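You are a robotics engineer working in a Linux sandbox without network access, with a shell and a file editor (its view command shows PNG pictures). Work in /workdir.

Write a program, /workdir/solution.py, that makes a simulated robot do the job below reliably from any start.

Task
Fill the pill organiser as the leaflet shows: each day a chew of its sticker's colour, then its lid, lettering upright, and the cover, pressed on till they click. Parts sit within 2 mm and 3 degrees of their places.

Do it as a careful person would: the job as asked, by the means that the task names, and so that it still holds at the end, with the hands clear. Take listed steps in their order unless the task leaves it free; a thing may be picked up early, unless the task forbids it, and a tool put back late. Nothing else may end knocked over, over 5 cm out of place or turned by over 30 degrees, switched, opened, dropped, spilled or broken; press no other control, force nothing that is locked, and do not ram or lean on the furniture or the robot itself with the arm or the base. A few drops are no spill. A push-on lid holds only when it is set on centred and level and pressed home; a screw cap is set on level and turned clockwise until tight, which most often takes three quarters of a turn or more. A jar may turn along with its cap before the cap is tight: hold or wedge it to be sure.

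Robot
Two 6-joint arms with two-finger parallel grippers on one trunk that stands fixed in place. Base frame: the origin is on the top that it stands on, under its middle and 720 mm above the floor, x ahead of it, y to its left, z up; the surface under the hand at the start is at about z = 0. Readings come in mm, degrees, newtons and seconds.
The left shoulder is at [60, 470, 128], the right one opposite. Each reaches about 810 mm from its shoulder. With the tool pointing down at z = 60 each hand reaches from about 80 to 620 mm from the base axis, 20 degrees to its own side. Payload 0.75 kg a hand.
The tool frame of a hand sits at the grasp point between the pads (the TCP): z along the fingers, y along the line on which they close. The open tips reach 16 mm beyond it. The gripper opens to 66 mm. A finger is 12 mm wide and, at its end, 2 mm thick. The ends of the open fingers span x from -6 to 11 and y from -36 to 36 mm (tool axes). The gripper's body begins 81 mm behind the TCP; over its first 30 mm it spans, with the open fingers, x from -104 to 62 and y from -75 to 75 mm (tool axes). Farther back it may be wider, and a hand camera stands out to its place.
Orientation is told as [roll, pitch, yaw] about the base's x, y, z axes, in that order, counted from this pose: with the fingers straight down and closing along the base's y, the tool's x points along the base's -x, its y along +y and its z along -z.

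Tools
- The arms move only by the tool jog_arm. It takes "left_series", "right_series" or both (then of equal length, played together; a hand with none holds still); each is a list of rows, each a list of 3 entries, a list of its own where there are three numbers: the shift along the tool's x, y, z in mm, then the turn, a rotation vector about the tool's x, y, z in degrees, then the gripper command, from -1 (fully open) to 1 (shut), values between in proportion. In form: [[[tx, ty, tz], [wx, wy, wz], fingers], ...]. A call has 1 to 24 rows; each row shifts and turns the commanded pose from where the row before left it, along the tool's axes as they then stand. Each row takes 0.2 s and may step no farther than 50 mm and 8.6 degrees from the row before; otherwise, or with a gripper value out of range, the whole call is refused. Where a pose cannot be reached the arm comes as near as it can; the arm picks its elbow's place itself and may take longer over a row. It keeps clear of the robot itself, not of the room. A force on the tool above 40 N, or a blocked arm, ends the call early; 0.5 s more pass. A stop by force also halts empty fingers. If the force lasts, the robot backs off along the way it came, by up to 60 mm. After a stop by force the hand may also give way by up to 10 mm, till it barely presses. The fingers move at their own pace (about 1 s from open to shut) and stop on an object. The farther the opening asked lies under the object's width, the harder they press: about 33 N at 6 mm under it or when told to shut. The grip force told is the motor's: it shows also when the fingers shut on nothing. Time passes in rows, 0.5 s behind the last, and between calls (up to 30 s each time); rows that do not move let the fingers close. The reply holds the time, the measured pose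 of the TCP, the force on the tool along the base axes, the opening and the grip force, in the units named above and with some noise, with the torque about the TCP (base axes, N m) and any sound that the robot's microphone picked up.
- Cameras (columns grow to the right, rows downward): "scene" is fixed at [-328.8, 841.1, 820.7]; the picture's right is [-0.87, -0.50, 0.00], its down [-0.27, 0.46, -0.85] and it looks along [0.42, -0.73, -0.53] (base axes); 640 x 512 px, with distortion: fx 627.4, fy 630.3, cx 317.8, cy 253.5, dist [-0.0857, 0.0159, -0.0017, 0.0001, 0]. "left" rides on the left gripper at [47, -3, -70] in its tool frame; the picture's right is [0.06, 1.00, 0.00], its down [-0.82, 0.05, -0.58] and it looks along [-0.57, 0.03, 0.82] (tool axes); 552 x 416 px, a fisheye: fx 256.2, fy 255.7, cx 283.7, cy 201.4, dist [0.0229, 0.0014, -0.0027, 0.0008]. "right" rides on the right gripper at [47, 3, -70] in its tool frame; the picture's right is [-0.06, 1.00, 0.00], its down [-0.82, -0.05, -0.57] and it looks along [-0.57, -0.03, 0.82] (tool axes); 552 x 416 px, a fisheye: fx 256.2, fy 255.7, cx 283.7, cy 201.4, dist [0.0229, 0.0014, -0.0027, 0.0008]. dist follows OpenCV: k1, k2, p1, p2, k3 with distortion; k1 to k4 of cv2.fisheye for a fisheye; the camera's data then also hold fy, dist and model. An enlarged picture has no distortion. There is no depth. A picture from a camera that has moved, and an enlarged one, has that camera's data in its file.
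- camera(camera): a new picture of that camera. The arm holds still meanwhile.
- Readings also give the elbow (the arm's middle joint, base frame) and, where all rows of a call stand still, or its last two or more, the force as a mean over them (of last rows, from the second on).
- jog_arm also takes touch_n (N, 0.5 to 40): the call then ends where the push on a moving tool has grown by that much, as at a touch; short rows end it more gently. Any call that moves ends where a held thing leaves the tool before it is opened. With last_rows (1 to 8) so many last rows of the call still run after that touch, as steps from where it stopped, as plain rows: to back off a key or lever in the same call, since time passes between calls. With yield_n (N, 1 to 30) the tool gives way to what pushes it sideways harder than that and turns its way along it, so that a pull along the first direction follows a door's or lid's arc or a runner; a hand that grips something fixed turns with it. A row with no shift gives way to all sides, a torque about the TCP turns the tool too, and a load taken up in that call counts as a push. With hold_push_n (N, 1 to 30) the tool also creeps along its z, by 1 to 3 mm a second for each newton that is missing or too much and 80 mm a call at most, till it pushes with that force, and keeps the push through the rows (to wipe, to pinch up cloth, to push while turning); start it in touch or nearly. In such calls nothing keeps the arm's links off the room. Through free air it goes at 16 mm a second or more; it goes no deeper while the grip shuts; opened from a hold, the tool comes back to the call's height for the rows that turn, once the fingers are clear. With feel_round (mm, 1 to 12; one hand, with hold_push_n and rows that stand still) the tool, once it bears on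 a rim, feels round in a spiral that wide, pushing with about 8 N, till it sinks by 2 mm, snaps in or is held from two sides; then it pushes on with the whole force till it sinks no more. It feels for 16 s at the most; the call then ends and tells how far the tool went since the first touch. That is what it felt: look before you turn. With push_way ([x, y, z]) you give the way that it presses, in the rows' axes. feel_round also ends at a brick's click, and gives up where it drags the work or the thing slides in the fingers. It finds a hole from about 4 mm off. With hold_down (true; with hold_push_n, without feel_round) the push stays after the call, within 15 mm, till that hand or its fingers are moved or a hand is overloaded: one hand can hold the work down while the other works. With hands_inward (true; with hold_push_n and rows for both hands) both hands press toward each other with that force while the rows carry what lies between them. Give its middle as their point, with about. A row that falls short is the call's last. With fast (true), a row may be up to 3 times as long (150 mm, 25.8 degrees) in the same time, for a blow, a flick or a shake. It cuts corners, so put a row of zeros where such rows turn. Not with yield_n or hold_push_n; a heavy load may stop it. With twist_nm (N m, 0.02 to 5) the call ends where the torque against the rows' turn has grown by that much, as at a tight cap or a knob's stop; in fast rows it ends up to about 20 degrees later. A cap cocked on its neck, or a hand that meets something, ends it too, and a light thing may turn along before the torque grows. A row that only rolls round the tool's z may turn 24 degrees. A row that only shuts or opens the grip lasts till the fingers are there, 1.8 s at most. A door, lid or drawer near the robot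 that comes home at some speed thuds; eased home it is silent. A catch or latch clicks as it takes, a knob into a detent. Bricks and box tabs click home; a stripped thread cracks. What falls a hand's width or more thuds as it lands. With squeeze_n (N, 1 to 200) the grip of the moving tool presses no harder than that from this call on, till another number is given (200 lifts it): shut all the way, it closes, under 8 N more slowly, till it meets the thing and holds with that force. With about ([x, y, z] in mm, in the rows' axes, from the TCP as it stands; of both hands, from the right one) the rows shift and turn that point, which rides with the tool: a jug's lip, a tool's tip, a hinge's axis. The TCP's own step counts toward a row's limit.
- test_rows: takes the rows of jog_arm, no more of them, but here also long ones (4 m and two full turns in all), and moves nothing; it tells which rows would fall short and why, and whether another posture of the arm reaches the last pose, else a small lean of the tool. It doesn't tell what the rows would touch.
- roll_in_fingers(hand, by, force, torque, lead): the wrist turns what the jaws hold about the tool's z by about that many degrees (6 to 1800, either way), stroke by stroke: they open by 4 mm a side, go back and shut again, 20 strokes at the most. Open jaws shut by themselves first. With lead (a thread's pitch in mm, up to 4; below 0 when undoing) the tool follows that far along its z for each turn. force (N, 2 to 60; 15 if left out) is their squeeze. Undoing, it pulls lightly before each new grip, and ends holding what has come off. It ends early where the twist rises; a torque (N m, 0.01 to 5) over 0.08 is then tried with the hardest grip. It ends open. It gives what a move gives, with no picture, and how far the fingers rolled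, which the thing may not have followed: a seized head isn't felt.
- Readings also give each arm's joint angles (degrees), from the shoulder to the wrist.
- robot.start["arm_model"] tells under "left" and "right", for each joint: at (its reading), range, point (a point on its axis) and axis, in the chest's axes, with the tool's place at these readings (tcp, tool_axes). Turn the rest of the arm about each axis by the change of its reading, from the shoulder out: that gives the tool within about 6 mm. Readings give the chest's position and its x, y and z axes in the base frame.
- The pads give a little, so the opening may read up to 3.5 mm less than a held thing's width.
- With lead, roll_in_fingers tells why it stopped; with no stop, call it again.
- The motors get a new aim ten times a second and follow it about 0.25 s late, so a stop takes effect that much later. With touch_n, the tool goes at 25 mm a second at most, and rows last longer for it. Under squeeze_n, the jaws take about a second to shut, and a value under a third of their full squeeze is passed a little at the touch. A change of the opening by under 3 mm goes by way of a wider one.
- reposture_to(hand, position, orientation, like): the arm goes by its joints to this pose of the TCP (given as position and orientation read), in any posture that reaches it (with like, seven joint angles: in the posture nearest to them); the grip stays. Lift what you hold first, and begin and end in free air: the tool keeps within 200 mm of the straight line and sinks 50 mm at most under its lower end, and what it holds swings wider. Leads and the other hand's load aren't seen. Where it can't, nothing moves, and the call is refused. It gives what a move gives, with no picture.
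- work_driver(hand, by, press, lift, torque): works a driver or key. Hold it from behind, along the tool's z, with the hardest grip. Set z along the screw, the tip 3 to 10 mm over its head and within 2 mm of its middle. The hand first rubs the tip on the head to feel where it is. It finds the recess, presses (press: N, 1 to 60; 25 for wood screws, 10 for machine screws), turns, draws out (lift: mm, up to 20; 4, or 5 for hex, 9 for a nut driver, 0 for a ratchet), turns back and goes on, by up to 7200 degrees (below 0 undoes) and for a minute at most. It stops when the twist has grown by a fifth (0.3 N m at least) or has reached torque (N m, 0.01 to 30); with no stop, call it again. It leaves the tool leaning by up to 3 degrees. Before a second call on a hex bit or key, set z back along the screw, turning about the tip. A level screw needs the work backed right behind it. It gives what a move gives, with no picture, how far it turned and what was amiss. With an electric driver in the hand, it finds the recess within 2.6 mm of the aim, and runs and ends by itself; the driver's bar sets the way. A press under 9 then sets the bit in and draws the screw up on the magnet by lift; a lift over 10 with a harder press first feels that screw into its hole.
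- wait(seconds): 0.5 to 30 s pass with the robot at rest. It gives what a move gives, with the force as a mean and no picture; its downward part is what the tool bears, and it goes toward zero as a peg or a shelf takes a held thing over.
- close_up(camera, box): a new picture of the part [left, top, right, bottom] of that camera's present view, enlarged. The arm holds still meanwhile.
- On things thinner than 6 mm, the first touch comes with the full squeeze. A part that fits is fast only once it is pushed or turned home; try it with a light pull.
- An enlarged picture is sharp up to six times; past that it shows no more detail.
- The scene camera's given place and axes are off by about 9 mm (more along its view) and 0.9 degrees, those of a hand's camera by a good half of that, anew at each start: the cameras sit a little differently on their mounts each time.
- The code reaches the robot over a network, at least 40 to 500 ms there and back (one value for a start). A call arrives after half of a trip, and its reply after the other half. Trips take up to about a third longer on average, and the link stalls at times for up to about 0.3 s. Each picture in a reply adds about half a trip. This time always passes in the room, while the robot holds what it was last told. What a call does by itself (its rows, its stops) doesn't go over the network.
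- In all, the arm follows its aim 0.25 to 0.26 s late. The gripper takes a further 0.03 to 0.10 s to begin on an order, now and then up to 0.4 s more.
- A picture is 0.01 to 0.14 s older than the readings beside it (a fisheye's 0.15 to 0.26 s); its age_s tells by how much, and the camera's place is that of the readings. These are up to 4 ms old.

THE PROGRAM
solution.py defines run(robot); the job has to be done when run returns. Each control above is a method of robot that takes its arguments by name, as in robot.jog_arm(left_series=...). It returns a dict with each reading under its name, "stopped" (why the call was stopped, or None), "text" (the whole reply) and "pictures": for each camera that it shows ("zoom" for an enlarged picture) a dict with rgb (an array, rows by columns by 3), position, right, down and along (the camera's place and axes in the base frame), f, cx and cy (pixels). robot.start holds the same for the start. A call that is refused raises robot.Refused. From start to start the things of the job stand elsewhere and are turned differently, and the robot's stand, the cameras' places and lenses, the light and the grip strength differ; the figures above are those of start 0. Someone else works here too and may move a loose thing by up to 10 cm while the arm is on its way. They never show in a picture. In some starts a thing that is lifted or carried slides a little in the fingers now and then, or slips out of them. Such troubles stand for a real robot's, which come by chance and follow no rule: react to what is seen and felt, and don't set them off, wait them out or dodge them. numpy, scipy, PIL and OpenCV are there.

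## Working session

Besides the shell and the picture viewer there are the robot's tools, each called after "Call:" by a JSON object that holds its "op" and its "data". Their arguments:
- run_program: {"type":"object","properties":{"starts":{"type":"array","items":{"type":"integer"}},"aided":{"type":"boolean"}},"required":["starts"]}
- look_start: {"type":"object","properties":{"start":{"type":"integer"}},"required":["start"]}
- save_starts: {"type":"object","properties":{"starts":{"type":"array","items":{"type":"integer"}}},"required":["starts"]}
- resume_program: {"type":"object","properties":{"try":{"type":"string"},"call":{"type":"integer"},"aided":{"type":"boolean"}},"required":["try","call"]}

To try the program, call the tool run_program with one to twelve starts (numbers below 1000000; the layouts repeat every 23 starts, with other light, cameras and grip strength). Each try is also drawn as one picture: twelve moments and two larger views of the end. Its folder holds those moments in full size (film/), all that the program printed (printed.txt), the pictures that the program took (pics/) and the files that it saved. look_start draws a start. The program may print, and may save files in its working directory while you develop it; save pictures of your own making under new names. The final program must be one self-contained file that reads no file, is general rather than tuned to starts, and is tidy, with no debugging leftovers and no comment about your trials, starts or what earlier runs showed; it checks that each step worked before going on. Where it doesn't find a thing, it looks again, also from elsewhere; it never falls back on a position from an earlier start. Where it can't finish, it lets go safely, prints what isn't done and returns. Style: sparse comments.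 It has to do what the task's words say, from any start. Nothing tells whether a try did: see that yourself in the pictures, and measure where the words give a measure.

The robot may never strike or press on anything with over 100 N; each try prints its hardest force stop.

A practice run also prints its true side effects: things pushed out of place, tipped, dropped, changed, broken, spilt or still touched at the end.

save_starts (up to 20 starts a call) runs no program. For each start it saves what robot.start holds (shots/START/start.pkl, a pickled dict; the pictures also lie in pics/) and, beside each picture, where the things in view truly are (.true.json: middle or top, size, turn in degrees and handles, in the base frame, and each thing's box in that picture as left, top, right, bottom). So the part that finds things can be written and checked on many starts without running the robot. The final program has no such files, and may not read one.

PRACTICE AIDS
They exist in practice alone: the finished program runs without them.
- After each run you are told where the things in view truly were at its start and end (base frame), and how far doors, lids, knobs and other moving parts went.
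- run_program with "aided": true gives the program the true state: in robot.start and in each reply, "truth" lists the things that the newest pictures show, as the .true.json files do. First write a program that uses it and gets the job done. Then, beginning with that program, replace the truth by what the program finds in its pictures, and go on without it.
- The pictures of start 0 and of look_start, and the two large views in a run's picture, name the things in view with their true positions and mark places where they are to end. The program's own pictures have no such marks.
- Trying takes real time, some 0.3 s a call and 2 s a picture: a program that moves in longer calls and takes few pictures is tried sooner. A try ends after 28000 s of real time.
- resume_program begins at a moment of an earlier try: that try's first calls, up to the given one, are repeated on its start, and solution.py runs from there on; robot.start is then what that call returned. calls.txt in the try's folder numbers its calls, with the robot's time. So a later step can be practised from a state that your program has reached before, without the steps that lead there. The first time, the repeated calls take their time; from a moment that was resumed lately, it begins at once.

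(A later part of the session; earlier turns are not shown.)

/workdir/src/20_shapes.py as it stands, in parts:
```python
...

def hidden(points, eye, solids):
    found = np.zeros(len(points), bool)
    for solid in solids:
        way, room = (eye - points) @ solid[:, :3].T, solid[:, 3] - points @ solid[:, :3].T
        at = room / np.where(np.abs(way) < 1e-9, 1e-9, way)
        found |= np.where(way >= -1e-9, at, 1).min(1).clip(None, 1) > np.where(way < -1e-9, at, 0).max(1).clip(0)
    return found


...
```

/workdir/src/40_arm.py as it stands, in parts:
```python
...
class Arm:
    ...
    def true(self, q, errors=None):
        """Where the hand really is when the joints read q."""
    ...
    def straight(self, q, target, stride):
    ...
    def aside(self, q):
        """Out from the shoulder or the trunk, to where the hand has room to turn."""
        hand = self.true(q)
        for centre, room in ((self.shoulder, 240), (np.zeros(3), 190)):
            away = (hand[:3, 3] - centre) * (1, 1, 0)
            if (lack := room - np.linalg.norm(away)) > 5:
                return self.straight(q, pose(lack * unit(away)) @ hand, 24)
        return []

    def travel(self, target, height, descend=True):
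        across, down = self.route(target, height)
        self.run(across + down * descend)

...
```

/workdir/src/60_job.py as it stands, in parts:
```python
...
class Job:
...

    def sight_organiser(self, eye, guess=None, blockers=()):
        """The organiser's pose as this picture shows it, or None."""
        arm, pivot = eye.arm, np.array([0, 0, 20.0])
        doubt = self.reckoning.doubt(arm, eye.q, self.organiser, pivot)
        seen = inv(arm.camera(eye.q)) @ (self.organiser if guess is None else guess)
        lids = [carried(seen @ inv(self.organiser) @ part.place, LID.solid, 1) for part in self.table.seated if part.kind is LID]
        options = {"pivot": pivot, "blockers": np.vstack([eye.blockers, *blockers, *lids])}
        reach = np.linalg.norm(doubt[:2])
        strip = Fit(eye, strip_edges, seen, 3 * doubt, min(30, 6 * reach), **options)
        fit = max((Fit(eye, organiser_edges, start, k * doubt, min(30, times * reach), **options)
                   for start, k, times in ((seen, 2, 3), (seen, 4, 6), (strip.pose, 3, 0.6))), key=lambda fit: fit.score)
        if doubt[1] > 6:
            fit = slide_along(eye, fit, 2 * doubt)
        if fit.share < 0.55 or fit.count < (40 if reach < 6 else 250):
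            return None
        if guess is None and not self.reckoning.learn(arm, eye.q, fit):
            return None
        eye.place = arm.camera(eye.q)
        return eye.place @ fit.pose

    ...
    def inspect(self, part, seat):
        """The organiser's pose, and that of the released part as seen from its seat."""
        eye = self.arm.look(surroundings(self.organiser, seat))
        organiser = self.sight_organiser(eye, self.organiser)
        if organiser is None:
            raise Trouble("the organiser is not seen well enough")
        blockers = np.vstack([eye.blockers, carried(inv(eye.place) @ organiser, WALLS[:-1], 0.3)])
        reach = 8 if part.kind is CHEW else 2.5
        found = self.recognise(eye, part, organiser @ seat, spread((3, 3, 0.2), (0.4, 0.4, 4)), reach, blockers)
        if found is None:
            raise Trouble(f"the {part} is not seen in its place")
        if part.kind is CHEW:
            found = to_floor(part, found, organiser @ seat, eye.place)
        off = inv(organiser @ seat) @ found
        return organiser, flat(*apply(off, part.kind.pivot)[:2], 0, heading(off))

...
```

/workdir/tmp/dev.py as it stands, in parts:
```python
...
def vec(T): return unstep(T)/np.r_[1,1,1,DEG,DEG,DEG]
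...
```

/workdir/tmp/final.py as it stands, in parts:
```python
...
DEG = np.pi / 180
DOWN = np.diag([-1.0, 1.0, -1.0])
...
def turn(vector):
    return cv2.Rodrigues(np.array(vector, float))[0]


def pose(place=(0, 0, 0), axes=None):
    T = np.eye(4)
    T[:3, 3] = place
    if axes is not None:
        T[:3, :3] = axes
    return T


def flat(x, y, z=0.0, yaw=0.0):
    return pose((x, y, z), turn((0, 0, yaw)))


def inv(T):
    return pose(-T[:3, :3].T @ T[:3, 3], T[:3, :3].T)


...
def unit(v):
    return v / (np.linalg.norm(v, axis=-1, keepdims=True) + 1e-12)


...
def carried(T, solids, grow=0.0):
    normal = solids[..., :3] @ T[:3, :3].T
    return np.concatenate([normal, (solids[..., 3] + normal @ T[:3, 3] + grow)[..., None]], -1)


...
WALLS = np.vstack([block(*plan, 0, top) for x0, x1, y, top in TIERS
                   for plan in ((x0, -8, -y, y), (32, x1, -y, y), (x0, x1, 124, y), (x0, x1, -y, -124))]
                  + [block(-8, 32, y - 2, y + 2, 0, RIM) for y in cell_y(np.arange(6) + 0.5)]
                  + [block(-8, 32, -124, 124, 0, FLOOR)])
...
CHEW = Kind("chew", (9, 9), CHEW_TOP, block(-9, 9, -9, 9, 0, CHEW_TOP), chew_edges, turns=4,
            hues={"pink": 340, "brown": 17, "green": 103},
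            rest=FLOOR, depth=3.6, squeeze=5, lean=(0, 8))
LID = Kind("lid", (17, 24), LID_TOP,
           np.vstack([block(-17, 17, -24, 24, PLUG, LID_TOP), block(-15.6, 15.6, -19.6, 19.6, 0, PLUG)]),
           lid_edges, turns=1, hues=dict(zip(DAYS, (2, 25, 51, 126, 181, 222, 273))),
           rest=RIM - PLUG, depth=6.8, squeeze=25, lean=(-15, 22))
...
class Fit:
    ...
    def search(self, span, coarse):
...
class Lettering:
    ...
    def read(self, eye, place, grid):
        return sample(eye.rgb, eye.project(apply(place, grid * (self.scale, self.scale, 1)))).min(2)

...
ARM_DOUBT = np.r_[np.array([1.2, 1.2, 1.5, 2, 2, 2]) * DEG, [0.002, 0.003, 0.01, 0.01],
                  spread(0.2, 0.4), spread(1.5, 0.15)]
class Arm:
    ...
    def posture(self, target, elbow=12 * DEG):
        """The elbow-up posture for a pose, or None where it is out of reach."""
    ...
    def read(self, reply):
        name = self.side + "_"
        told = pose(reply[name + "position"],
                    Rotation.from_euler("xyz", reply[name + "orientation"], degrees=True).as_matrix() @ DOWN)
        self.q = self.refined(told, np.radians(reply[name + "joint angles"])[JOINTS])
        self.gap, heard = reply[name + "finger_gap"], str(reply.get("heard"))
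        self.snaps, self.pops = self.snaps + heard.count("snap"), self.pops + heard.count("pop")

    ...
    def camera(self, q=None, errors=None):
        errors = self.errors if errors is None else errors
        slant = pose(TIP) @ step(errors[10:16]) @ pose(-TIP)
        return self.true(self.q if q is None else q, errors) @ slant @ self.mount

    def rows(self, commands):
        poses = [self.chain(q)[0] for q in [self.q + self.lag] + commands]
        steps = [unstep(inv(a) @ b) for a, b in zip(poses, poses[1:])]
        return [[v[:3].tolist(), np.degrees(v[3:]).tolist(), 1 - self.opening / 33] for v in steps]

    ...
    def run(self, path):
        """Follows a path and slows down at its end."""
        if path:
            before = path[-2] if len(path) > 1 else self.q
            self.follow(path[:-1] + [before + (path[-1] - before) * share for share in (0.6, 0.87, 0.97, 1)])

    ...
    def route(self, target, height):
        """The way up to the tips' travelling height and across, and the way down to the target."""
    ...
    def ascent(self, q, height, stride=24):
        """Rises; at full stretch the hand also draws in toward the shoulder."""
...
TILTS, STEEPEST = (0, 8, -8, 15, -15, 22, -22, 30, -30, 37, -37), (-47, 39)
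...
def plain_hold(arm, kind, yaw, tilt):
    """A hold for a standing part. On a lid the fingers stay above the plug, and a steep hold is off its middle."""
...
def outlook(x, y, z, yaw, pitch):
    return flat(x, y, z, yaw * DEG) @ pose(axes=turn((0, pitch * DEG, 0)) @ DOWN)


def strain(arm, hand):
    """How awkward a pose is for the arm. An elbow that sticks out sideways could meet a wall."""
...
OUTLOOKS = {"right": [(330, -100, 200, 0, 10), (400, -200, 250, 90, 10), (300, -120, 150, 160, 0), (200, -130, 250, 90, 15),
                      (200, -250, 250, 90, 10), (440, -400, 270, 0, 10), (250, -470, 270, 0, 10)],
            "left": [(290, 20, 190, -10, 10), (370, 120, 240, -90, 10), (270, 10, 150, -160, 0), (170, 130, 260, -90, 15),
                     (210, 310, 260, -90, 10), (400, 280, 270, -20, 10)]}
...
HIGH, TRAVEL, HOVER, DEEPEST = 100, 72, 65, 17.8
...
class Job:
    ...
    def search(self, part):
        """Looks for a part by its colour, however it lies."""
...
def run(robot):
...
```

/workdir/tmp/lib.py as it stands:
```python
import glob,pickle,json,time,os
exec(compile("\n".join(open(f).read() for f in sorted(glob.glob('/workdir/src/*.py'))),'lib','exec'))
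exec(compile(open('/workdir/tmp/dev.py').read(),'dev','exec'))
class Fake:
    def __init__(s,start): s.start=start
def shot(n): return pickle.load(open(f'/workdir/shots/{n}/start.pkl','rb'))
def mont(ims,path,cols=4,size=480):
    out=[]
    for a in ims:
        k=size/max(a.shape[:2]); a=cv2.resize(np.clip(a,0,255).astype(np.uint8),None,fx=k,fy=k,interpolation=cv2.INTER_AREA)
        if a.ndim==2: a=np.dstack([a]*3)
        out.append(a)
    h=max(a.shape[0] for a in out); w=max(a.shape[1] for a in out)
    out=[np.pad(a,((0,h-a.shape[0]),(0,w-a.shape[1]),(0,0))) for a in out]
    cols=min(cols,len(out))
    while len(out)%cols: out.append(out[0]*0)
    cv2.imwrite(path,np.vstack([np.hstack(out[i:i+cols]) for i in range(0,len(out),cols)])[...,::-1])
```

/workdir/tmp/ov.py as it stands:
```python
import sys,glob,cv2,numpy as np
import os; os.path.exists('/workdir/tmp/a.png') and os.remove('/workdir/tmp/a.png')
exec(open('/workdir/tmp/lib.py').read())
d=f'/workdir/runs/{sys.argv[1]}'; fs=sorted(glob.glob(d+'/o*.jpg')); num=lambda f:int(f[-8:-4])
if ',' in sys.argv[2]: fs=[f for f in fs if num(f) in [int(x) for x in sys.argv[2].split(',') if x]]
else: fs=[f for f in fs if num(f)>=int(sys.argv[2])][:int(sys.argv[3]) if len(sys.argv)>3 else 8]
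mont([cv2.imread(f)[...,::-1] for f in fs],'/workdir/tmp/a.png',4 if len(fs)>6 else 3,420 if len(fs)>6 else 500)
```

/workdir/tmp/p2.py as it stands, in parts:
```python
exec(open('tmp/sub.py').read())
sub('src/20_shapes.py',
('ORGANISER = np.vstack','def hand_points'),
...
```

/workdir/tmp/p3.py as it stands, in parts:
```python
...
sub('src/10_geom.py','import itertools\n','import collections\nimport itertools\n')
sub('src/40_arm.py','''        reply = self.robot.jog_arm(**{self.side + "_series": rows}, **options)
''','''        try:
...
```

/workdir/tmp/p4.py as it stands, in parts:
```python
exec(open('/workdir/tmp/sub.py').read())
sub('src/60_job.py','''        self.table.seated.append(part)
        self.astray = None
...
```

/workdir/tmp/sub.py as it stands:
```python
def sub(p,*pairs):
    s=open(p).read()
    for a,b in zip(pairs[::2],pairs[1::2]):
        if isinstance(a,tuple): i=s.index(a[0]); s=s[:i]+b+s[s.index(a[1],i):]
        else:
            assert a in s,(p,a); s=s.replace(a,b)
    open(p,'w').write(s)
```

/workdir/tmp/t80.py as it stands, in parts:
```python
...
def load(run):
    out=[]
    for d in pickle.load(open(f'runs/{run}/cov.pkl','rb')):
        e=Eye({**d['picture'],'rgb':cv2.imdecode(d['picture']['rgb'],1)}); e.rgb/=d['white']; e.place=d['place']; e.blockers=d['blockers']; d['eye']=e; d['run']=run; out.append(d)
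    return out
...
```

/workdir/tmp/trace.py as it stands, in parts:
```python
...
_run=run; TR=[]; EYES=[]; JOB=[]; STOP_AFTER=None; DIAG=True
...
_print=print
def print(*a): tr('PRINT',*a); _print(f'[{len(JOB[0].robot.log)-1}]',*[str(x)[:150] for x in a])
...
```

View /workdir/runs/043_start60/film.png

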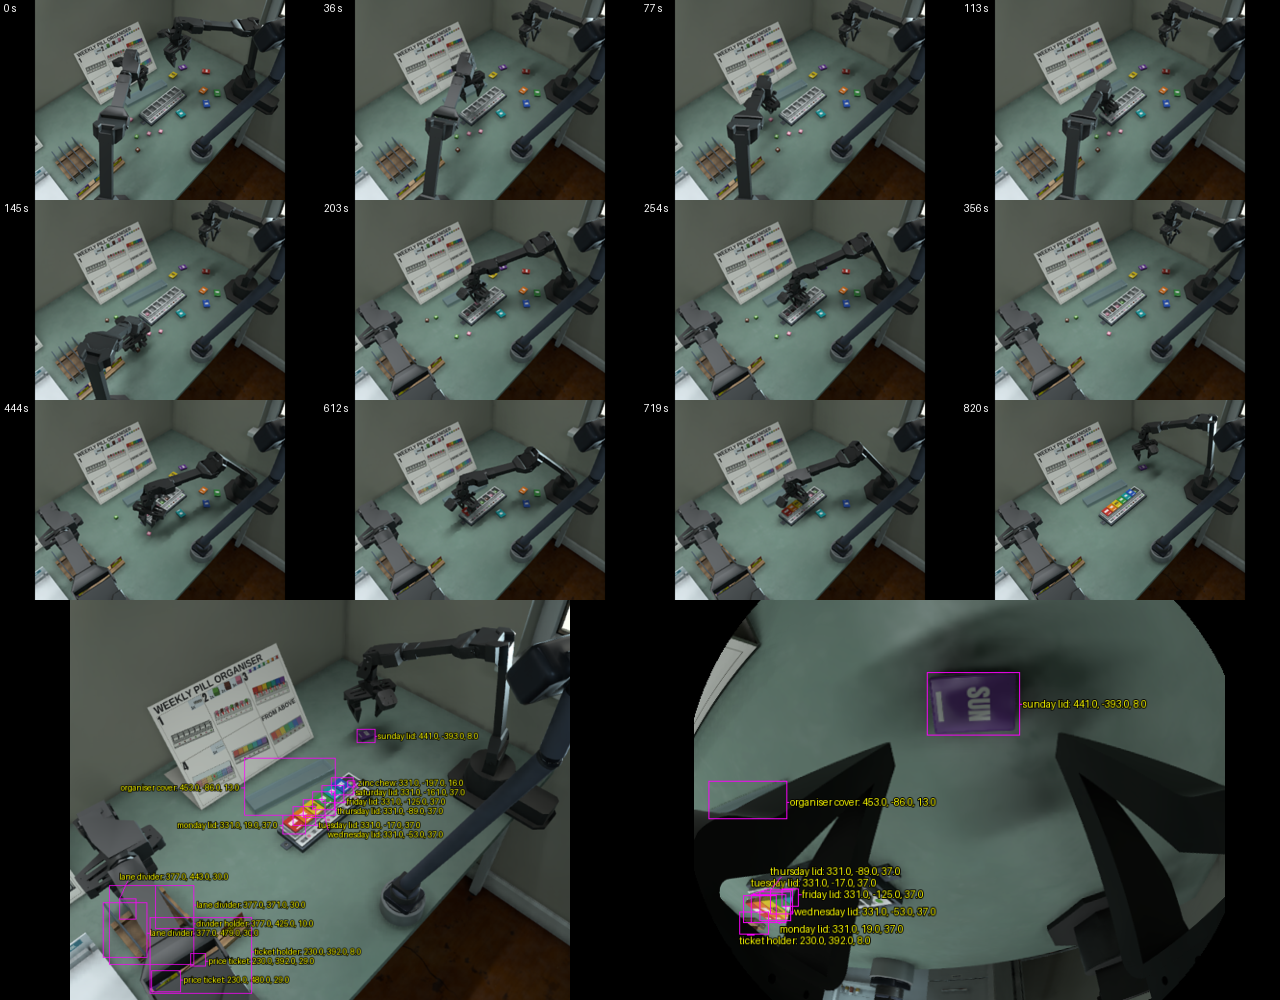

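```bash
cd /workdir; cat > tmp/t84.py <<'EOF'
exec(open('/workdir/tmp/lib.py').read())
import sys
st=shot(1000); R=Fake(st); arms=[Arm(R,s) for s in OUTLOOKS]; rng=np.random.default_rng(int(sys.argv[1]))
C=collections.Counter()
def rnd(arm):
    while True:
        kind=[CHEW,LID][rng.integers(2)]
        h=plain_hold(arm,kind,[0,90][rng.integers(2)],TILTS[rng.integers(len(TILTS))])
        hand=flat(rng.uniform(20,600),rng.uniform(-600,450),0,rng.uniform(0,6.3))@h.grasp
        if strain(arm,hand)<25: return hand
for k in range(500):
    arm=arms[k%2]; arm.errors=rng.normal(size=len(ARM_DOUBT))*ARM_DOUBT*0.8; a=rnd(arm); arm.q=arm.ascent(arm.posture(a),HOVER)[-1]
    for name,goal,h in (('park',outlook(300,0.9*arm.shoulder[1],250,0,0),130),('other',rnd(arm),TRAVEL)):
        try:
            p=sum(arm.route(goal,h),[]); rows=arm.rows(p)
            s=max(np.linalg.norm(r[0]) for r in rows); t=max(np.linalg.norm(r[1]) for r in rows)
            if s>48 or t>8.3: C[name,'big']+=1; print(name,'big',arm.side,round(s),round(t,1),vec(a@pose(axes=DOWN)),vec(goal@pose(axes=DOWN)))
            else: C[name,'ok']+=1
        except Trouble: C[name,'fail']+=1; print(name,'fail',arm.side,vec(a@pose(axes=DOWN)),vec(goal@pose(axes=DOWN)))
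print(C)
EOF
time python3 tmp/t84.py 1 | tail -30; python3 tmp/ov.py 043_start59 396,398,
```

```text
other fail right [88.3 72.7 23.5 -2.5  7.7 35.3] [ 512.  -542.7   20.    39.6    9.7 -147.9]
park fail right [ 26.6  88.7  24.2   0.    0.  137.6] [ 300.  -422.9  250.     0.     0.     0. ]
other fail right [ 26.6  88.7  24.2   0.    0.  137.6] [ 565.3 -371.3   26.8  -15.7  -18.1  -81. ]
other fail left [477.1  86.9  25.7  -4.9   7.   69.7] [ 98.2 -39.1  23.7  12.8  19.5 -65.6]
park fail left [  32.2  -58.5   21.5   29.6    6.6 -152.5] [300.  423.1 250.    0.    0.    0. ]
other fail left [  32.2  -58.5   21.5   29.6    6.6 -152.5] [ 527.7  267.6   20.    46.2    0.6 -172.4]
park fail left [133.4 -13.3  20.7   7.8  36.4 -23.2] [300.  423.1 250.    0.    0.    0. ]
other fail left [ 34.2 163.5  20.    7.7  29.3 -28.6] [  97.5 -122.3   24.6  -11.1   -2.1 -158.4]
other fail right [ 182.  -122.7   23.7  -30.9    4.9  159.2] [48.2 99.9 26.8  6.2 -6.3 89.1]
other fail left [501.7 149.4  26.4   0.    0.   64.2] [ 48.3 -80.   26.4   0.    0.  141.3]
other fail left [ 533.7  160.6   23.5  -35.2  -24.9 -105.1] [  52.2 -107.    24.2  -46.2   -0.6 -172.4]
park fail right [65.7 97.4 24.2  0.   0.   5.7] [ 300.  -422.9  250.     0.     0.     0. ]
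other fail right [65.7 97.4 24.2  0.   0.   5.7] [ 122.  -560.    23.7   19.8   15.7 -101.7]
other fail left [ 549.2  203.7   26.8  -10.2   -3.1 -145.5] [ 59.5 -73.9  26.9  17.7  -7.3 134.2]
park fail left [  97.1 -116.8   26.4   -0.    -0.  -143.6] [300.  423.1 250.    0.    0.    0. ]
other fail left [  97.1 -116.8   26.4   -0.    -0.  -143.6] [288.7   3.   26.4   0.    0.   92.5]
other fail left [528.3 274.8  26.4  14.3 -27.7  53.2] [113.5 -48.5  23.5  50.8  -9.3 151.8]
park fail right [ 34.8  10.   23.3 -20.7  15.  106.6] [ 300.  -422.9  250.     0.     0.     0. ]
other fail right [ 34.8  10.   23.3 -20.7  15.  106.6] [336.5 -73.2  24.2   0.    0.  -60.6]
other fail left [ 26.1 192.7  24.2   0.    0.   28.1] [ 108.6 -105.5   24.8   -3.6   14.7   27.4]
park fail left [  51.2 -149.8   25.7   -5.5    6.7   78.1] [300.  423.1 250.    0.    0.    0. ]
other fail left [  51.2 -149.8   25.7   -5.5    6.7   78.1] [ 221.9  -70.7   24.6  -27.    -9.5 -139. ]
other fail left [260.7 396.9  24.2   0.    0.   28.2] [ 65.5 -38.   25.7  53.   -6.3 158.3]
park fail right [ 32.2  34.4  26.9   1.  -15.    7.9] [ 300.  -422.9  250.     0.     0.     0. ]
other fail right [ 32.2  34.4  26.9   1.  -15.    7.9] [ 238.  -293.4   20.7   44.2   17.  -132. ]
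other fail left [432.7 327.2  26.9   0.6 -15.    4.5] [ 48.3 -96.7  24.2  -0.   -0.  -91.9]
other fail right [ 192.7 -554.8   26.     2.3  -14.9   17.7] [32.7 72.6 26.4  0.   0.   2.4]
park fail left [  54.8 -137.5   25.7   -7.1    5.8  101.4] [300.  423.1 250.    0.    0.    0. ]
other fail left [  54.8 -137.5   25.7   -7.1    5.8  101.4] [ 134.9   45.4   20.    43.9    4.1 -163.9]
Counter({('park', 'ok'): 484, ('other', 'ok'): 473, ('other', 'fail'): 27, ('park', 'fail'): 16})
real	0m40.071s
user	0m39.163s
sys	0m0.120s
```

View /workdir/tmp/a.png

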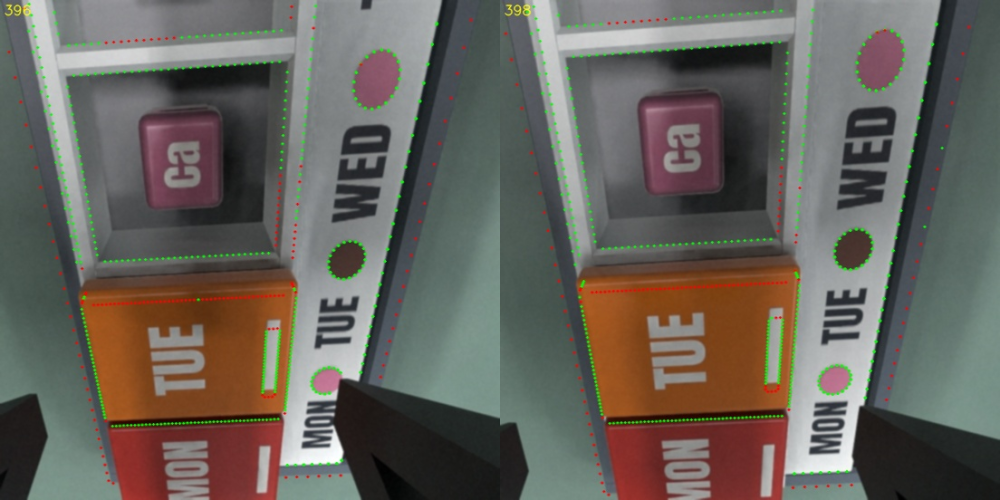

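```bash
cd /workdir; cat > tmp/e1.py <<'EOF'
exec(open('tmp/sub.py').read())
sub('src/40_arm.py',
('''        hand = self.true(q)
        for centre, room in''','''    def travel('''),
'''        hand, homeward = self.true(q), np.sign(self.shoulder[1])
        for centre, room in ((self.shoulder, 240), (np.zeros(3), 190)):
            away = (hand[:3, 3] - centre) * (1, 1, 0)
            for swing in np.arange(0, 100, 15) * DEG if np.linalg.norm(away) < room - 5 else []:
                with contextlib.suppress(Trouble):
                    return self.straight(q, pose(room * turn((0, 0, homeward * swing)) @ unit(away) - away) @ hand, 24)
        return []

''')
sub('src/60_job.py',
'''        blockers = np.vstack([eye.blockers, carried(inv(eye.place) @ organiser, WALLS[:-1], 0.3)])
''','''        seen = inv(eye.place) @ organiser
        blockers = np.vstack([eye.blockers, carried(seen, WALLS[:-1], 0.3), *self.seated_lids(seen, 2.5, part)])
''',
'''        lids = [carried(seen @ inv(self.organiser) @ part.place, LID.solid, 1) for part in self.table.seated if part.kind is LID]
        options = {"pivot": pivot, "blockers": np.vstack([eye.blockers, *blockers, *lids])}
''','''        options = {"pivot": pivot, "blockers": np.vstack([eye.blockers, *blockers, *self.seated_lids(seen, 1)])}
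''',
'''    def sight_organiser(self''','''    def seated_lids(self, organiser, grow, without=None):
        return [carried(organiser @ inv(self.organiser) @ part.place, LID.solid, grow)
                for part in self.table.seated if part.kind is LID and part is not without]

    def sight_organiser(self''')
EOF
python3 tmp/e1.py; time python3 tmp/t84.py 1 | tail -30
```

```text
Counter({('park', 'ok'): 500, ('other', 'ok'): 500})
real	0m39.415s
user	0m39.130s
sys	0m0.018s
```

```bash
cd /workdir; cat > tmp/rp3.py <<'EOF'
# replays a run with the present sources, prints chosen trace lines
exec(open('/workdir/tmp/lib.py').read())
exec(open('/workdir/tmp/trace.py').read())
import sys,re
flush=lambda:EYES.clear()
class Done(BaseException): pass
class Replay:
    Refused=KeyError
    def __init__(s,log,n): s.L=log[:n]; s.start=log[0][2]; s.log=[log[0]]
    def __getattr__(s,n):
        def f(**k):
            if len(s.log)>=len(s.L) or s.L[len(s.log)][0]!=n: raise Done
            s.log.append(s.L[len(s.log)]); r=s.log[-1][2]; return {**r,'pictures':{c:{**p,'rgb':cv2.imdecode(p['rgb'],1)} for c,p in r['pictures'].items()}}
        return f
R=Replay(pickle.load(open(f'runs/{sys.argv[1]}/log.pkl','rb')),10000)
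m0=resource.getrusage(0).ru_maxrss//1024
try: _run(R)
except (Done,KeyboardInterrupt): pass
_print(sys.argv[1],len(R.log),len(R.L),'MB',m0,resource.getrusage(0).ru_maxrss//1024,'views',len(JOB[0].table.views))
for i,l in enumerate(TR):
    if re.search(sys.argv[2],l): _print(TR[i-1][:50],l[:150])
EOF
(python3 tmp/rp3.py 043_start59 'SEEN.*lid'; python3 tmp/rp3.py 043_start63 'SEEN.*lid') > tmp/o1.txt & (python3 tmp/rp3.py 043_start62 'SEEN.*lid';python3 tmp/rp3.py 043_start68 'SEEN.*lid') > tmp/o2.txt; wait; cat tmp/o1.txt tmp/o2.txt
```

```text
043_start59 397 559 MB 133 823 views 24
[372]   measure Monday lid 1.00 215 [-0.6 -0.1  0. [372] SEEN Monday lid 0 [-0.6 -0.1  0.   0.   0.  -0.1] 
[396]   measure Tuesday lid 0.94 124 [-0.3 -0.1  0 [396] SEEN Tuesday lid 1 [-0.3 -0.1  0.   0.   0.   0. ] 
043_start63 453 618 MB 130 682 views 25
[429]   measure Monday lid 0.76 167 [-0.7 -0.1  0. [429] SEEN Monday lid 0 [-0.7 -0.1  0.   0.   0.  -0.3] 
[452]   measure Tuesday lid 0.69 93 [-0.4 -0.2  0. [452] SEEN Tuesday lid 1 [-0.4 -0.2  0.   0.   0.  -0.1] 
[558] The organiser is filled and closed.
043_start62 559 559 MB 129 957 views 29
[356]   measure Monday lid 0.98 212 [-0.7 -0.1  0. [356] SEEN Monday lid 0 [-0.7 -0.1  0.   0.   0.   0.1] 
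[385]   measure Tuesday lid 0.88 138 [ 0.5 -0.2  0 [385] SEEN Tuesday lid 1 [ 0.5 -0.2  0.   0.   0.   0. ] 
[414]   measure Wednesday lid 0.98 193 [ 0.6 -0.2  [414] SEEN Wednesday lid 2 [ 0.6 -0.2  0.   0.   0.  -0.1] 
[445]   measure Thursday lid 0.97 151 [ 0.5 -0.2   [445] SEEN Thursday lid 3 [ 0.5 -0.2  0.   0.   0.   0.1] 
[468]   measure Friday lid 0.95 159 [ 0.4 -0.1  0. [468] SEEN Friday lid 4 [ 0.4 -0.1  0.   0.   0.  -0.2] 
[495]   measure Saturday lid 0.95 149 [ 0.5 -0.3   [495] SEEN Saturday lid 5 [ 0.5 -0.3  0.   0.   0.   0.1] 
[516]   measure Sunday lid 0.89 139 [ 0.5 -0.4  0. [516] SEEN Sunday lid 6 [ 0.5 -0.4  0.   0.   0.   0.2] 
[530] The organiser is filled and closed.
043_start68 531 531 MB 140 981 views 28
[357]   measure Monday lid 0.89 157 [ 0.4  0.1  0. [357] SEEN Monday lid 0 [ 0.4  0.1  0.   0.   0.  -0.2] 
[381]   measure Tuesday lid 0.94 124 [-0.3 -0.1  0 [381] SEEN Tuesday lid 1 [-0.3 -0.1  0.   0.   0.   0.1] 
[403]   measure Wednesday lid 0.99 155 [ 0.6  0.   [403] SEEN Wednesday lid 2 [ 0.6  0.   0.   0.   0.  -0.1] 
[427]   measure Thursday lid 0.77 167 [ 0.7 -0.2   [427] SEEN Thursday lid 3 [ 0.7 -0.2  0.   0.   0.  -0.1] 
[450]   measure Friday lid 0.92 158 [ 0.6 -0.1  0. [450] SEEN Friday lid 4 [ 0.6 -0.1  0.   0.   0.  -0.4] 
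[472]   measure Saturday lid 0.93 122 [-0.3 -0.2   [472] SEEN Saturday lid 5 [-0.3 -0.2  0.   0.   0.   0.1] 
[496]   measure Sunday lid 0.93 146 [ 0.5 -0.2  0. [496] SEEN Sunday lid 6 [ 0.5 -0.2  0.   0.   0.   0.1] 
```

```bash
cd /workdir; cat > tmp/rp4.py <<'EOF'
# replays a run with the clean sources: memory and time
exec(open('/workdir/tmp/lib.py').read())
import sys,resource
class Done(BaseException): pass
def rss(): return resource.getrusage(0).ru_maxrss//1024
class Replay:
    Refused=KeyError
    def __init__(s,log): s.L=log; s.start=log[0][2]; s.n=1; s.m=0; s.t=time.process_time(); s.slow=[]
    def __getattr__(s,n):
        def f(**k):
            if s.n>=len(s.L) or s.L[s.n][0]!=n: raise Done
            if rss()>s.m+15: s.m=rss(); print(s.n,s.m,end='; ')
            s.slow.append((round(time.process_time()-s.t,1),s.n)); s.t=time.process_time()
            r=s.L[s.n][2]; s.n+=1; return {**r,'pictures':{c:{**p,'rgb':cv2.imdecode(p['rgb'],1)} for c,p in r['pictures'].items()}}
        return f
R=Replay(pickle.load(open(f'runs/{sys.argv[1]}/log.pkl','rb')))
try: run(R)
except Done: pass
print(R.n,len(R.L),rss(),time.process_time(),sorted(R.slow)[-8:])
EOF
python3 tmp/rp4.py 043_start62
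```

```text
1 141; 15 159; 28 178; 44 344; 360 366; 450 392; The organiser is filled and closed.
559 559 392 87.323291895 [(0.9, 225), (0.9, 357), (1.2, 107), (1.3, 139), (2.6, 166), (2.7, 254), (6.6, 521), (27.7, 44)]
```

```bash
cd /workdir; cat > tmp/e1.py <<'EOF'
exec(open('tmp/sub.py').read())
sub('src/20_shapes.py',
'''def hidden(points, eye, solids):
''','''def hidden(points, eye, solids):
    if len(points) > 8000:
        return np.concatenate([hidden(some, eye, solids) for some in np.array_split(points, 8)])
''')
EOF
python3 tmp/e1.py; python3 tmp/rp4.py 043_start62; cat > tmp/t85.py <<'EOF'
import cProfile,pstats,sys,tracemalloc
sys.argv=['x','043_start62']
src=open('/workdir/tmp/rp4.py').read().replace("R=Replay(pickle.load(open(f'runs/{sys.argv[1]}/log.pkl','rb')))","R=Replay(pickle.load(open(f'runs/{sys.argv[1]}/log.pkl','rb'))[:46])")
cProfile.run(src,'/tmp/p'); pstats.Stats('/tmp/p').sort_stats('cumtime').print_stats(22)
EOF
python3 tmp/t85.py | tail -30 | cut -c1-130
```

```text
1 141; 15 159; 28 178; 44 277; 228 293; 360 309; 472 325; The organiser is filled and closed.
559 559 328 73.339302622 [(0.8, 446), (0.8, 496), (1.1, 139), (1.2, 107), (2.2, 166), (2.5, 254), (6.5, 521), (20.7, 44)]
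         4566466 function calls (4537163 primitive calls) in 20.993 seconds

   Ordered by: cumulative time
   List reduced from 2477 to 22 due to restriction <22>

   ncalls  tottime  percall  cumtime  percall filename:lineno(function)
    398/1    0.004    0.000   21.009   21.009 {built-in method builtins.exec}
        1    0.000    0.000   20.481   20.481 lib:2130(run)
        1    0.000    0.000   20.467   20.467 lib:2095(work)
        1    0.014    0.014   19.117   19.117 lib:1552(survey)
        1    0.002    0.002   13.363   13.363 lib:1576(take_stock)
        1    0.060    0.060    6.831    6.831 lib:697(spot_cover)
       13    0.015    0.001    6.524    0.502 lib:1232(note)
      403    0.166    0.000    6.408    0.016 lib:348(colours)
       13    0.040    0.003    6.358    0.489 lib:656(spot_parts)
     1080    0.007    0.000    6.001    0.006 lib:714(<genexpr>)
      720    0.168    0.000    5.995    0.008 lib:531(box_mean)
     1530    5.923    0.004    5.923    0.004 {filter2D}
     2160    0.019    0.000    5.545    0.003 lib:537(<genexpr>)
2725/1549    1.447    0.001    4.694    0.003 lib:130(hidden)
    81135    4.393    0.000    4.393    0.000 {method 'reduce' of 'numpy.ufunc' objects}
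      105    0.100    0.001    3.892    0.037 lib:379(__init__)
17322/5538    0.005    0.000    3.318    0.001 {built-in method builtins.max}
       13    0.001    0.000    3.065    0.236 lib:1594(sight_organiser)
      504    0.551    0.001    2.683    0.005 lib:409(search)
       52    0.000    0.000    2.027    0.039 lib:1602(<genexpr>)
    18936    0.011    0.000    1.616    0.000 {method 'max' of 'numpy.ndarray' objects}
```

```bash
cd /workdir; for s in 59 60 62 63 64 65 66 67 68 69 70; do echo == $s; grep -h "PRINT\|MOVED\|PUSHED\|REFUSED\|TOUR\|PUT DOWN\|EXAMINE\|SNAP False\|SNAP True clear\|COVER THERE False\|REACHED\|org False" runs/043_start$s/trace.txt | cut -c1-110 | grep -v "TOUR 1$"; grep -h EVENT runs/043_start$s/trace.txt | grep -v "snap stopped in row 3 (.* hand): it sank" | cut -c1-170; done
```

```text
== 59
[201] PUT DOWN [120. -20.   0.   0.   0.   0.]
[265] PUT DOWN [120. -20.   0.   0.   0.  45.]
[553]   SNAP True clear cover [-0.8 -1.7 -1.3  1.4  1.3  0.3]
[558] PRINT Not done: Tuesday's lid clicked, but was not seen in its place
== 60
[191] PUT DOWN [180. -20.   0.   0.   0.   0.]
[248] PUT DOWN [180. -20.   0.   0.   0.   0.]
[348] PUT DOWN [180. -20.   0.   0.   0.   0.]
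== 62
[186] PUT DOWN [180.  60.   0.   0.   0.   0.]
[277] PUT DOWN [200. -20.   0.   0.   0.   0.]
[553]   SNAP True clear cover [ 0.6 -1.1 -0.6  1.2  0.8  0.2]
[558] PRINT The organiser is filled and closed.
== 63
[129] REACHED IN 19.8
[201] PUT DOWN [140.   0.   0.   0.   0.   0.]
[295] PUT DOWN [140.   0.   0.   0.   0.   0.]
[373] PUT DOWN [140. -20.   0.   0.   0.   0.]
[587]   org False 0.30 35 [ 0.7  1.3  0.4 -0.   0.1 -0.2]
[612]   SNAP True clear cover [-4.1  0.  -1.7  0.6  0.8  0.1]
[617] PRINT The organiser is filled and closed.
== 64
[155]   REFUSED right 2.38 times; it has an f, cx and cy of its own
[177] PUT DOWN [160. -40.   0.   0.   0.   0.]
[247] PUT DOWN [160. -20.   0.   0.   0.   0.]
[311] PUT DOWN [160. -20.   0.   0.   0.   0.]
[369] PUT DOWN [160. -20.   0.   0.   0.   0.]
[605]   SNAP True clear cover [-0.5 -0.2 -1.2  0.6  0.5  0.1]
[610] PRINT The organiser is filled and closed.
== 65
[228] PUT DOWN [200.   0.   0.   0.   0.   0.]
[295] PUT DOWN [180. -20.   0.   0.   0.   0.]
[547] COVER THERE False [456.5 -76.   -2.   -0.   -0.  -97. ]
[576]   SNAP True clear cover [-3.5  0.1 -1.3  0.4  0.2  0. ]
[581] PRINT The organiser is filled and closed.
[412]   EVENT snap None
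== 66
[249] PUT DOWN [200.  60.   0.   0.   0.   0.]
[533] PUT DOWN [ 180.   80.    0.   -0.   -0. -135.]
[602]   SNAP True clear cover [ 1.4 -0.7 -0.4  0.3 -0.4  0.3]
[607] PRINT The organiser is filled and closed.
== 67
[267] PUT DOWN [160. -20.   0.   0.   0.   0.]
[326] PUT DOWN [140. -20.   0.   0.   0.   0.]
[578]   SNAP True clear cover [ 0.4 -0.4 -1.1  0.  -0.1  0.3]
[583] PRINT The organiser is filled and closed.
== 68
[43]   org False 1.00 35 [ 0.3 -0.  -0.1 -0.   0.  -0. ]
[43]   org False 0.26 284 [-0.7  2.9  1.7  0.8  1.   0.1]
[303]   MOVED green chew True [128.2 -31.1  26.6]
[525]   SNAP True clear cover [ 0.4 -0.3 -2.  -0.1  0.9  0.4]
[530] PRINT The organiser is filled and closed.
== 69
[204]   MOVED green chew True [ 84.4 -59.4   4.8]
[250] PUT DOWN [180.  40.   0.   0.   0.   0.]
[324] REACHED IN 19.8
[406] PUT DOWN [180.  40.   0.   0.   0.   0.]
[676]   SNAP True clear cover [-2.3 -1.  -2.6  0.5  2.3 -0.3]
[681] PRINT The organiser is filled and closed.
== 70
[166] PUT DOWN [200. -20.   0.   0.   0.   0.]
[236] PUT DOWN [200. -20.   0.   0.   0.   0.]
[286] PUT DOWN [200. -20.   0.   0.   0.   0.]
[340]   MOVED green chew True [281.9 248.1 -71.6]
[362] PUT DOWN [200. -20.   0.   0.   0.  45.]
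[550]   REFUSED right right hand would fall short: row 18, 19, 20 (row 18: the arm would meet the robot's body
[571] PUT DOWN [180.   0.   0.   0.   0. 135.]
[610]   org False 0.79 38 [ 0.3  0.  -0.4 -0.1 -0.  -0.1]
[632]   SNAP True clear cover [ 0.6 -0.3 -1.2  0.2  0.3 -0.1]
[637] PRINT The organiser is filled and closed.
```

```bash
cd /workdir; ls runs/043_start62/film | head -20; ls pics | head; python3 - <<'EOF'
import json,glob
f=sorted(glob.glob('/workdir/shots/1000/pics/*.true.json'))
print(f)
t=json.load(open([x for x in f if 'scene' in x][0]))
for x in (t if isinstance(t,list) else t.get('things',t)): 
    if any(k in str(x.get('name')) for k in ('calcium','monday','cover','organ','leaf')): print(x)
EOF
ls tmp/*.png | head -30
```

```text
00_0s.png
01_42s.png
02_80s.png
03_115s.png
04_146s.png
05_210s.png
06_266s.png
07_371s.png
08_459s.png
09_630s.png
10_742s.png
11_841s.png
['/workdir/shots/1000/pics/000_left.true.json', '/workdir/shots/1000/pics/000_right.true.json', '/workdir/shots/1000/pics/000_scene.true.json']
{'name': 'calcium chew', 'centre': [258.0, 93.0, 7.0], 'size': [18.0, 18.0, 14.0], 'yaw': 9.0, 'tilt': 0, 'foot_top_z': [0.0, 14.0], 'box': [209, 376, 223, 392]}
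{'name': 'calcium chew', 'centre': [367.0, 202.0, 7.0], 'size': [18.0, 18.0, 14.0], 'yaw': 170.0, 'tilt': 0, 'foot_top_z': [0.0, 14.0]}
{'name': 'calcium chew', 'centre': [293.0, -299.0, 7.0], 'size': [18.0, 18.0, 14.0], 'yaw': 138.0, 'tilt': 0, 'foot_top_z': [0.0, 14.0], 'box': [291, 206, 302, 218]}
{'name': 'monday lid', 'centre': [201.0, -543.0, 8.0], 'size': [34.0, 48.0, 15.0], 'yaw': -46.0, 'tilt': 0, 'foot_top_z': [0.0, 15.0], 'box': [368, 140, 394, 159]}
{'name': 'organiser cover', 'centre': [420.0, -60.0, 13.0], 'size': [264.0, 56.0, 25.0], 'yaw': -97.0, 'tilt': 0, 'foot_top_z': [0.0, 25.0], 'box': [131, 222, 232, 345]}
{'name': 'pill organiser', 'centre': [318.0, -90.0, 20.0], 'size': [264.0, 80.0, 30.0], 'yaw': -90.0, 'tilt': 0, 'foot_top_z': [5.0, 35.0], 'box': [175, 221, 287, 352]}
tmp/a.png
tmp/b.png
tmp/m_005_start14.png
tmp/m_006_start1.png
tmp/scene0.png
tmp/scene1.png
```

View /workdir/start0/pics/000_scene.png

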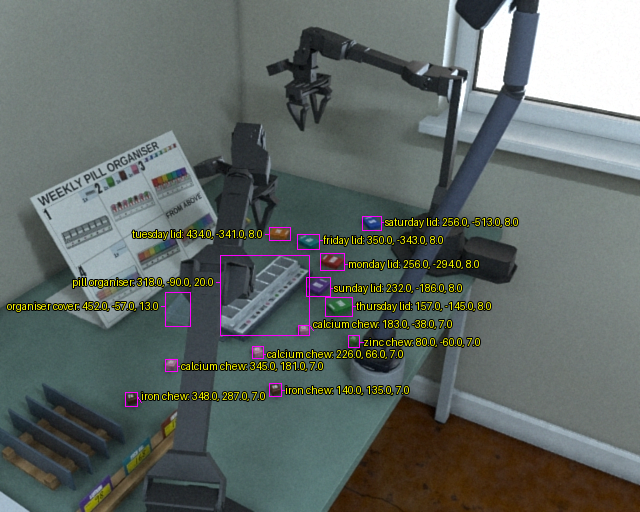

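```bash
cd /workdir; ls runs | head -12; ls runs/001*/pics runs/002*/pics | head -60
```

```text
016_start0
016_start1
016_start12
020_start1
021_start0
021_start12
022_start0
022_start12
023_start23
023_start24
023_start25
023_start26ls: cannot access 'runs/001*/pics': No such file or directory
ls: cannot access 'runs/002*/pics': No such file or directory
```

```bash
cd /workdir; cp solution.py tmp/solution_dev043.py; cat > solution.py <<'EOF'
import cv2
def run(robot):
    robot.jog_arm(left_series=[[[0,35,0],[0,0,0],-1]]*12)
    r=robot.camera(camera='scene')
    cv2.imwrite('all.png',r['pictures']['scene']['rgb'][...,::-1])
    for k,b in enumerate(([20,120,240,330],[90,140,190,240],[120,190,220,290])):
        r=robot.close_up(camera='scene',box=b)
        cv2.imwrite(f'z{k}.png',r['pictures']['zoom']['rgb'][...,::-1])
EOF
```

```text
(no output)
```

Call:
{"op": "run_program", "data": {"starts": [0], "aided": true}}

```text
start 0: the program ran to its end; ended at 4 s after 5 calls; force stops 0; side effects: none; picture: runs/044_start0/film.png
truly, at the start (base frame, mm): calcium chew middle [345.0, 181.0, 7.0], turned -69.0 degrees; iron chew middle [140.0, 135.0, 7.0], turned -126.0 degrees; calcium chew middle [183.0, -38.0, 7.0], turned -140.0 degrees; zinc chew middle [352.0, 103.0, 7.0], turned -167.0 degrees; iron chew middle [348.0, 287.0, 7.0], turned -123.0 degrees; calcium chew middle [226.0, 66.0, 7.0], turned 55.0 degrees; zinc chew middle [80.0, -60.0, 7.0], turned -177.0 degrees; monday lid middle [256.0, -294.0, 8.0], turned 91.0 degrees; tuesday lid middle [434.0, -341.0, 8.0], turned -75.0 degrees; wednesday lid middle [562.0, -345.0, 8.0], turned 71.0 degrees; thursday lid middle [157.0, -145.0, 8.0], turned 151.0 degrees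; friday lid middle [350.0, -343.0, 8.0], turned 74.0 degrees; saturday lid middle [256.0, -513.0, 8.0], turned 51.0 degrees; sunday lid middle [232.0, -186.0, 8.0], turned -5.0 degrees; organiser cover middle [452.0, -57.0, 13.0], turned -78.0 degrees; pill organiser middle [318.0, -90.0, 20.0], turned -90.0 degrees
truly, at the end (base frame, mm): calcium chew middle [345.0, 181.0, 7.0], turned -69.0 degrees; iron chew middle [140.0, 135.0, 7.0], turned -126.0 degrees; calcium chew middle [183.0, -38.0, 7.0], turned -140.0 degrees; zinc chew middle [352.0, 103.0, 7.0], turned -167.0 degrees; iron chew middle [348.0, 287.0, 7.0], turned -123.0 degrees; calcium chew middle [226.0, 66.0, 7.0], turned 55.0 degrees; zinc chew middle [80.0, -60.0, 7.0], turned -177.0 degrees; monday lid middle [256.0, -294.0, 8.0], turned 91.0 degrees; tuesday lid middle [434.0, -341.0, 8.0], turned -75.0 degrees; wednesday lid middle [562.0, -345.0, 8.0], turned 71.0 degrees; thursday lid middle [157.0, -145.0, 8.0], turned 151.0 degrees; friday lid middle [350.0, -343.0, 8.0], turned 74.0 degrees; saturday lid middle [256.0, -513.0, 8.0], turned 51.0 degrees; sunday lid middle [232.0, -186.0, 8.0], turned -5.0 degrees; organiser cover middle [452.0, -57.0, 13.0], turned -78.0 degrees; price ticket middle [230.0, 392.0, 29.0], turned -90.0 degrees
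```

```bash
cd /workdir; cat src/*.py > solution.py; python3 -c "
exec(open('tmp/lib.py').read())
mont([cv2.imread(f'runs/044_start0/z{k}.png')[...,::-1] for k in range(3)],'tmp/a.png',3,640)"
```

```text
(no output)
```

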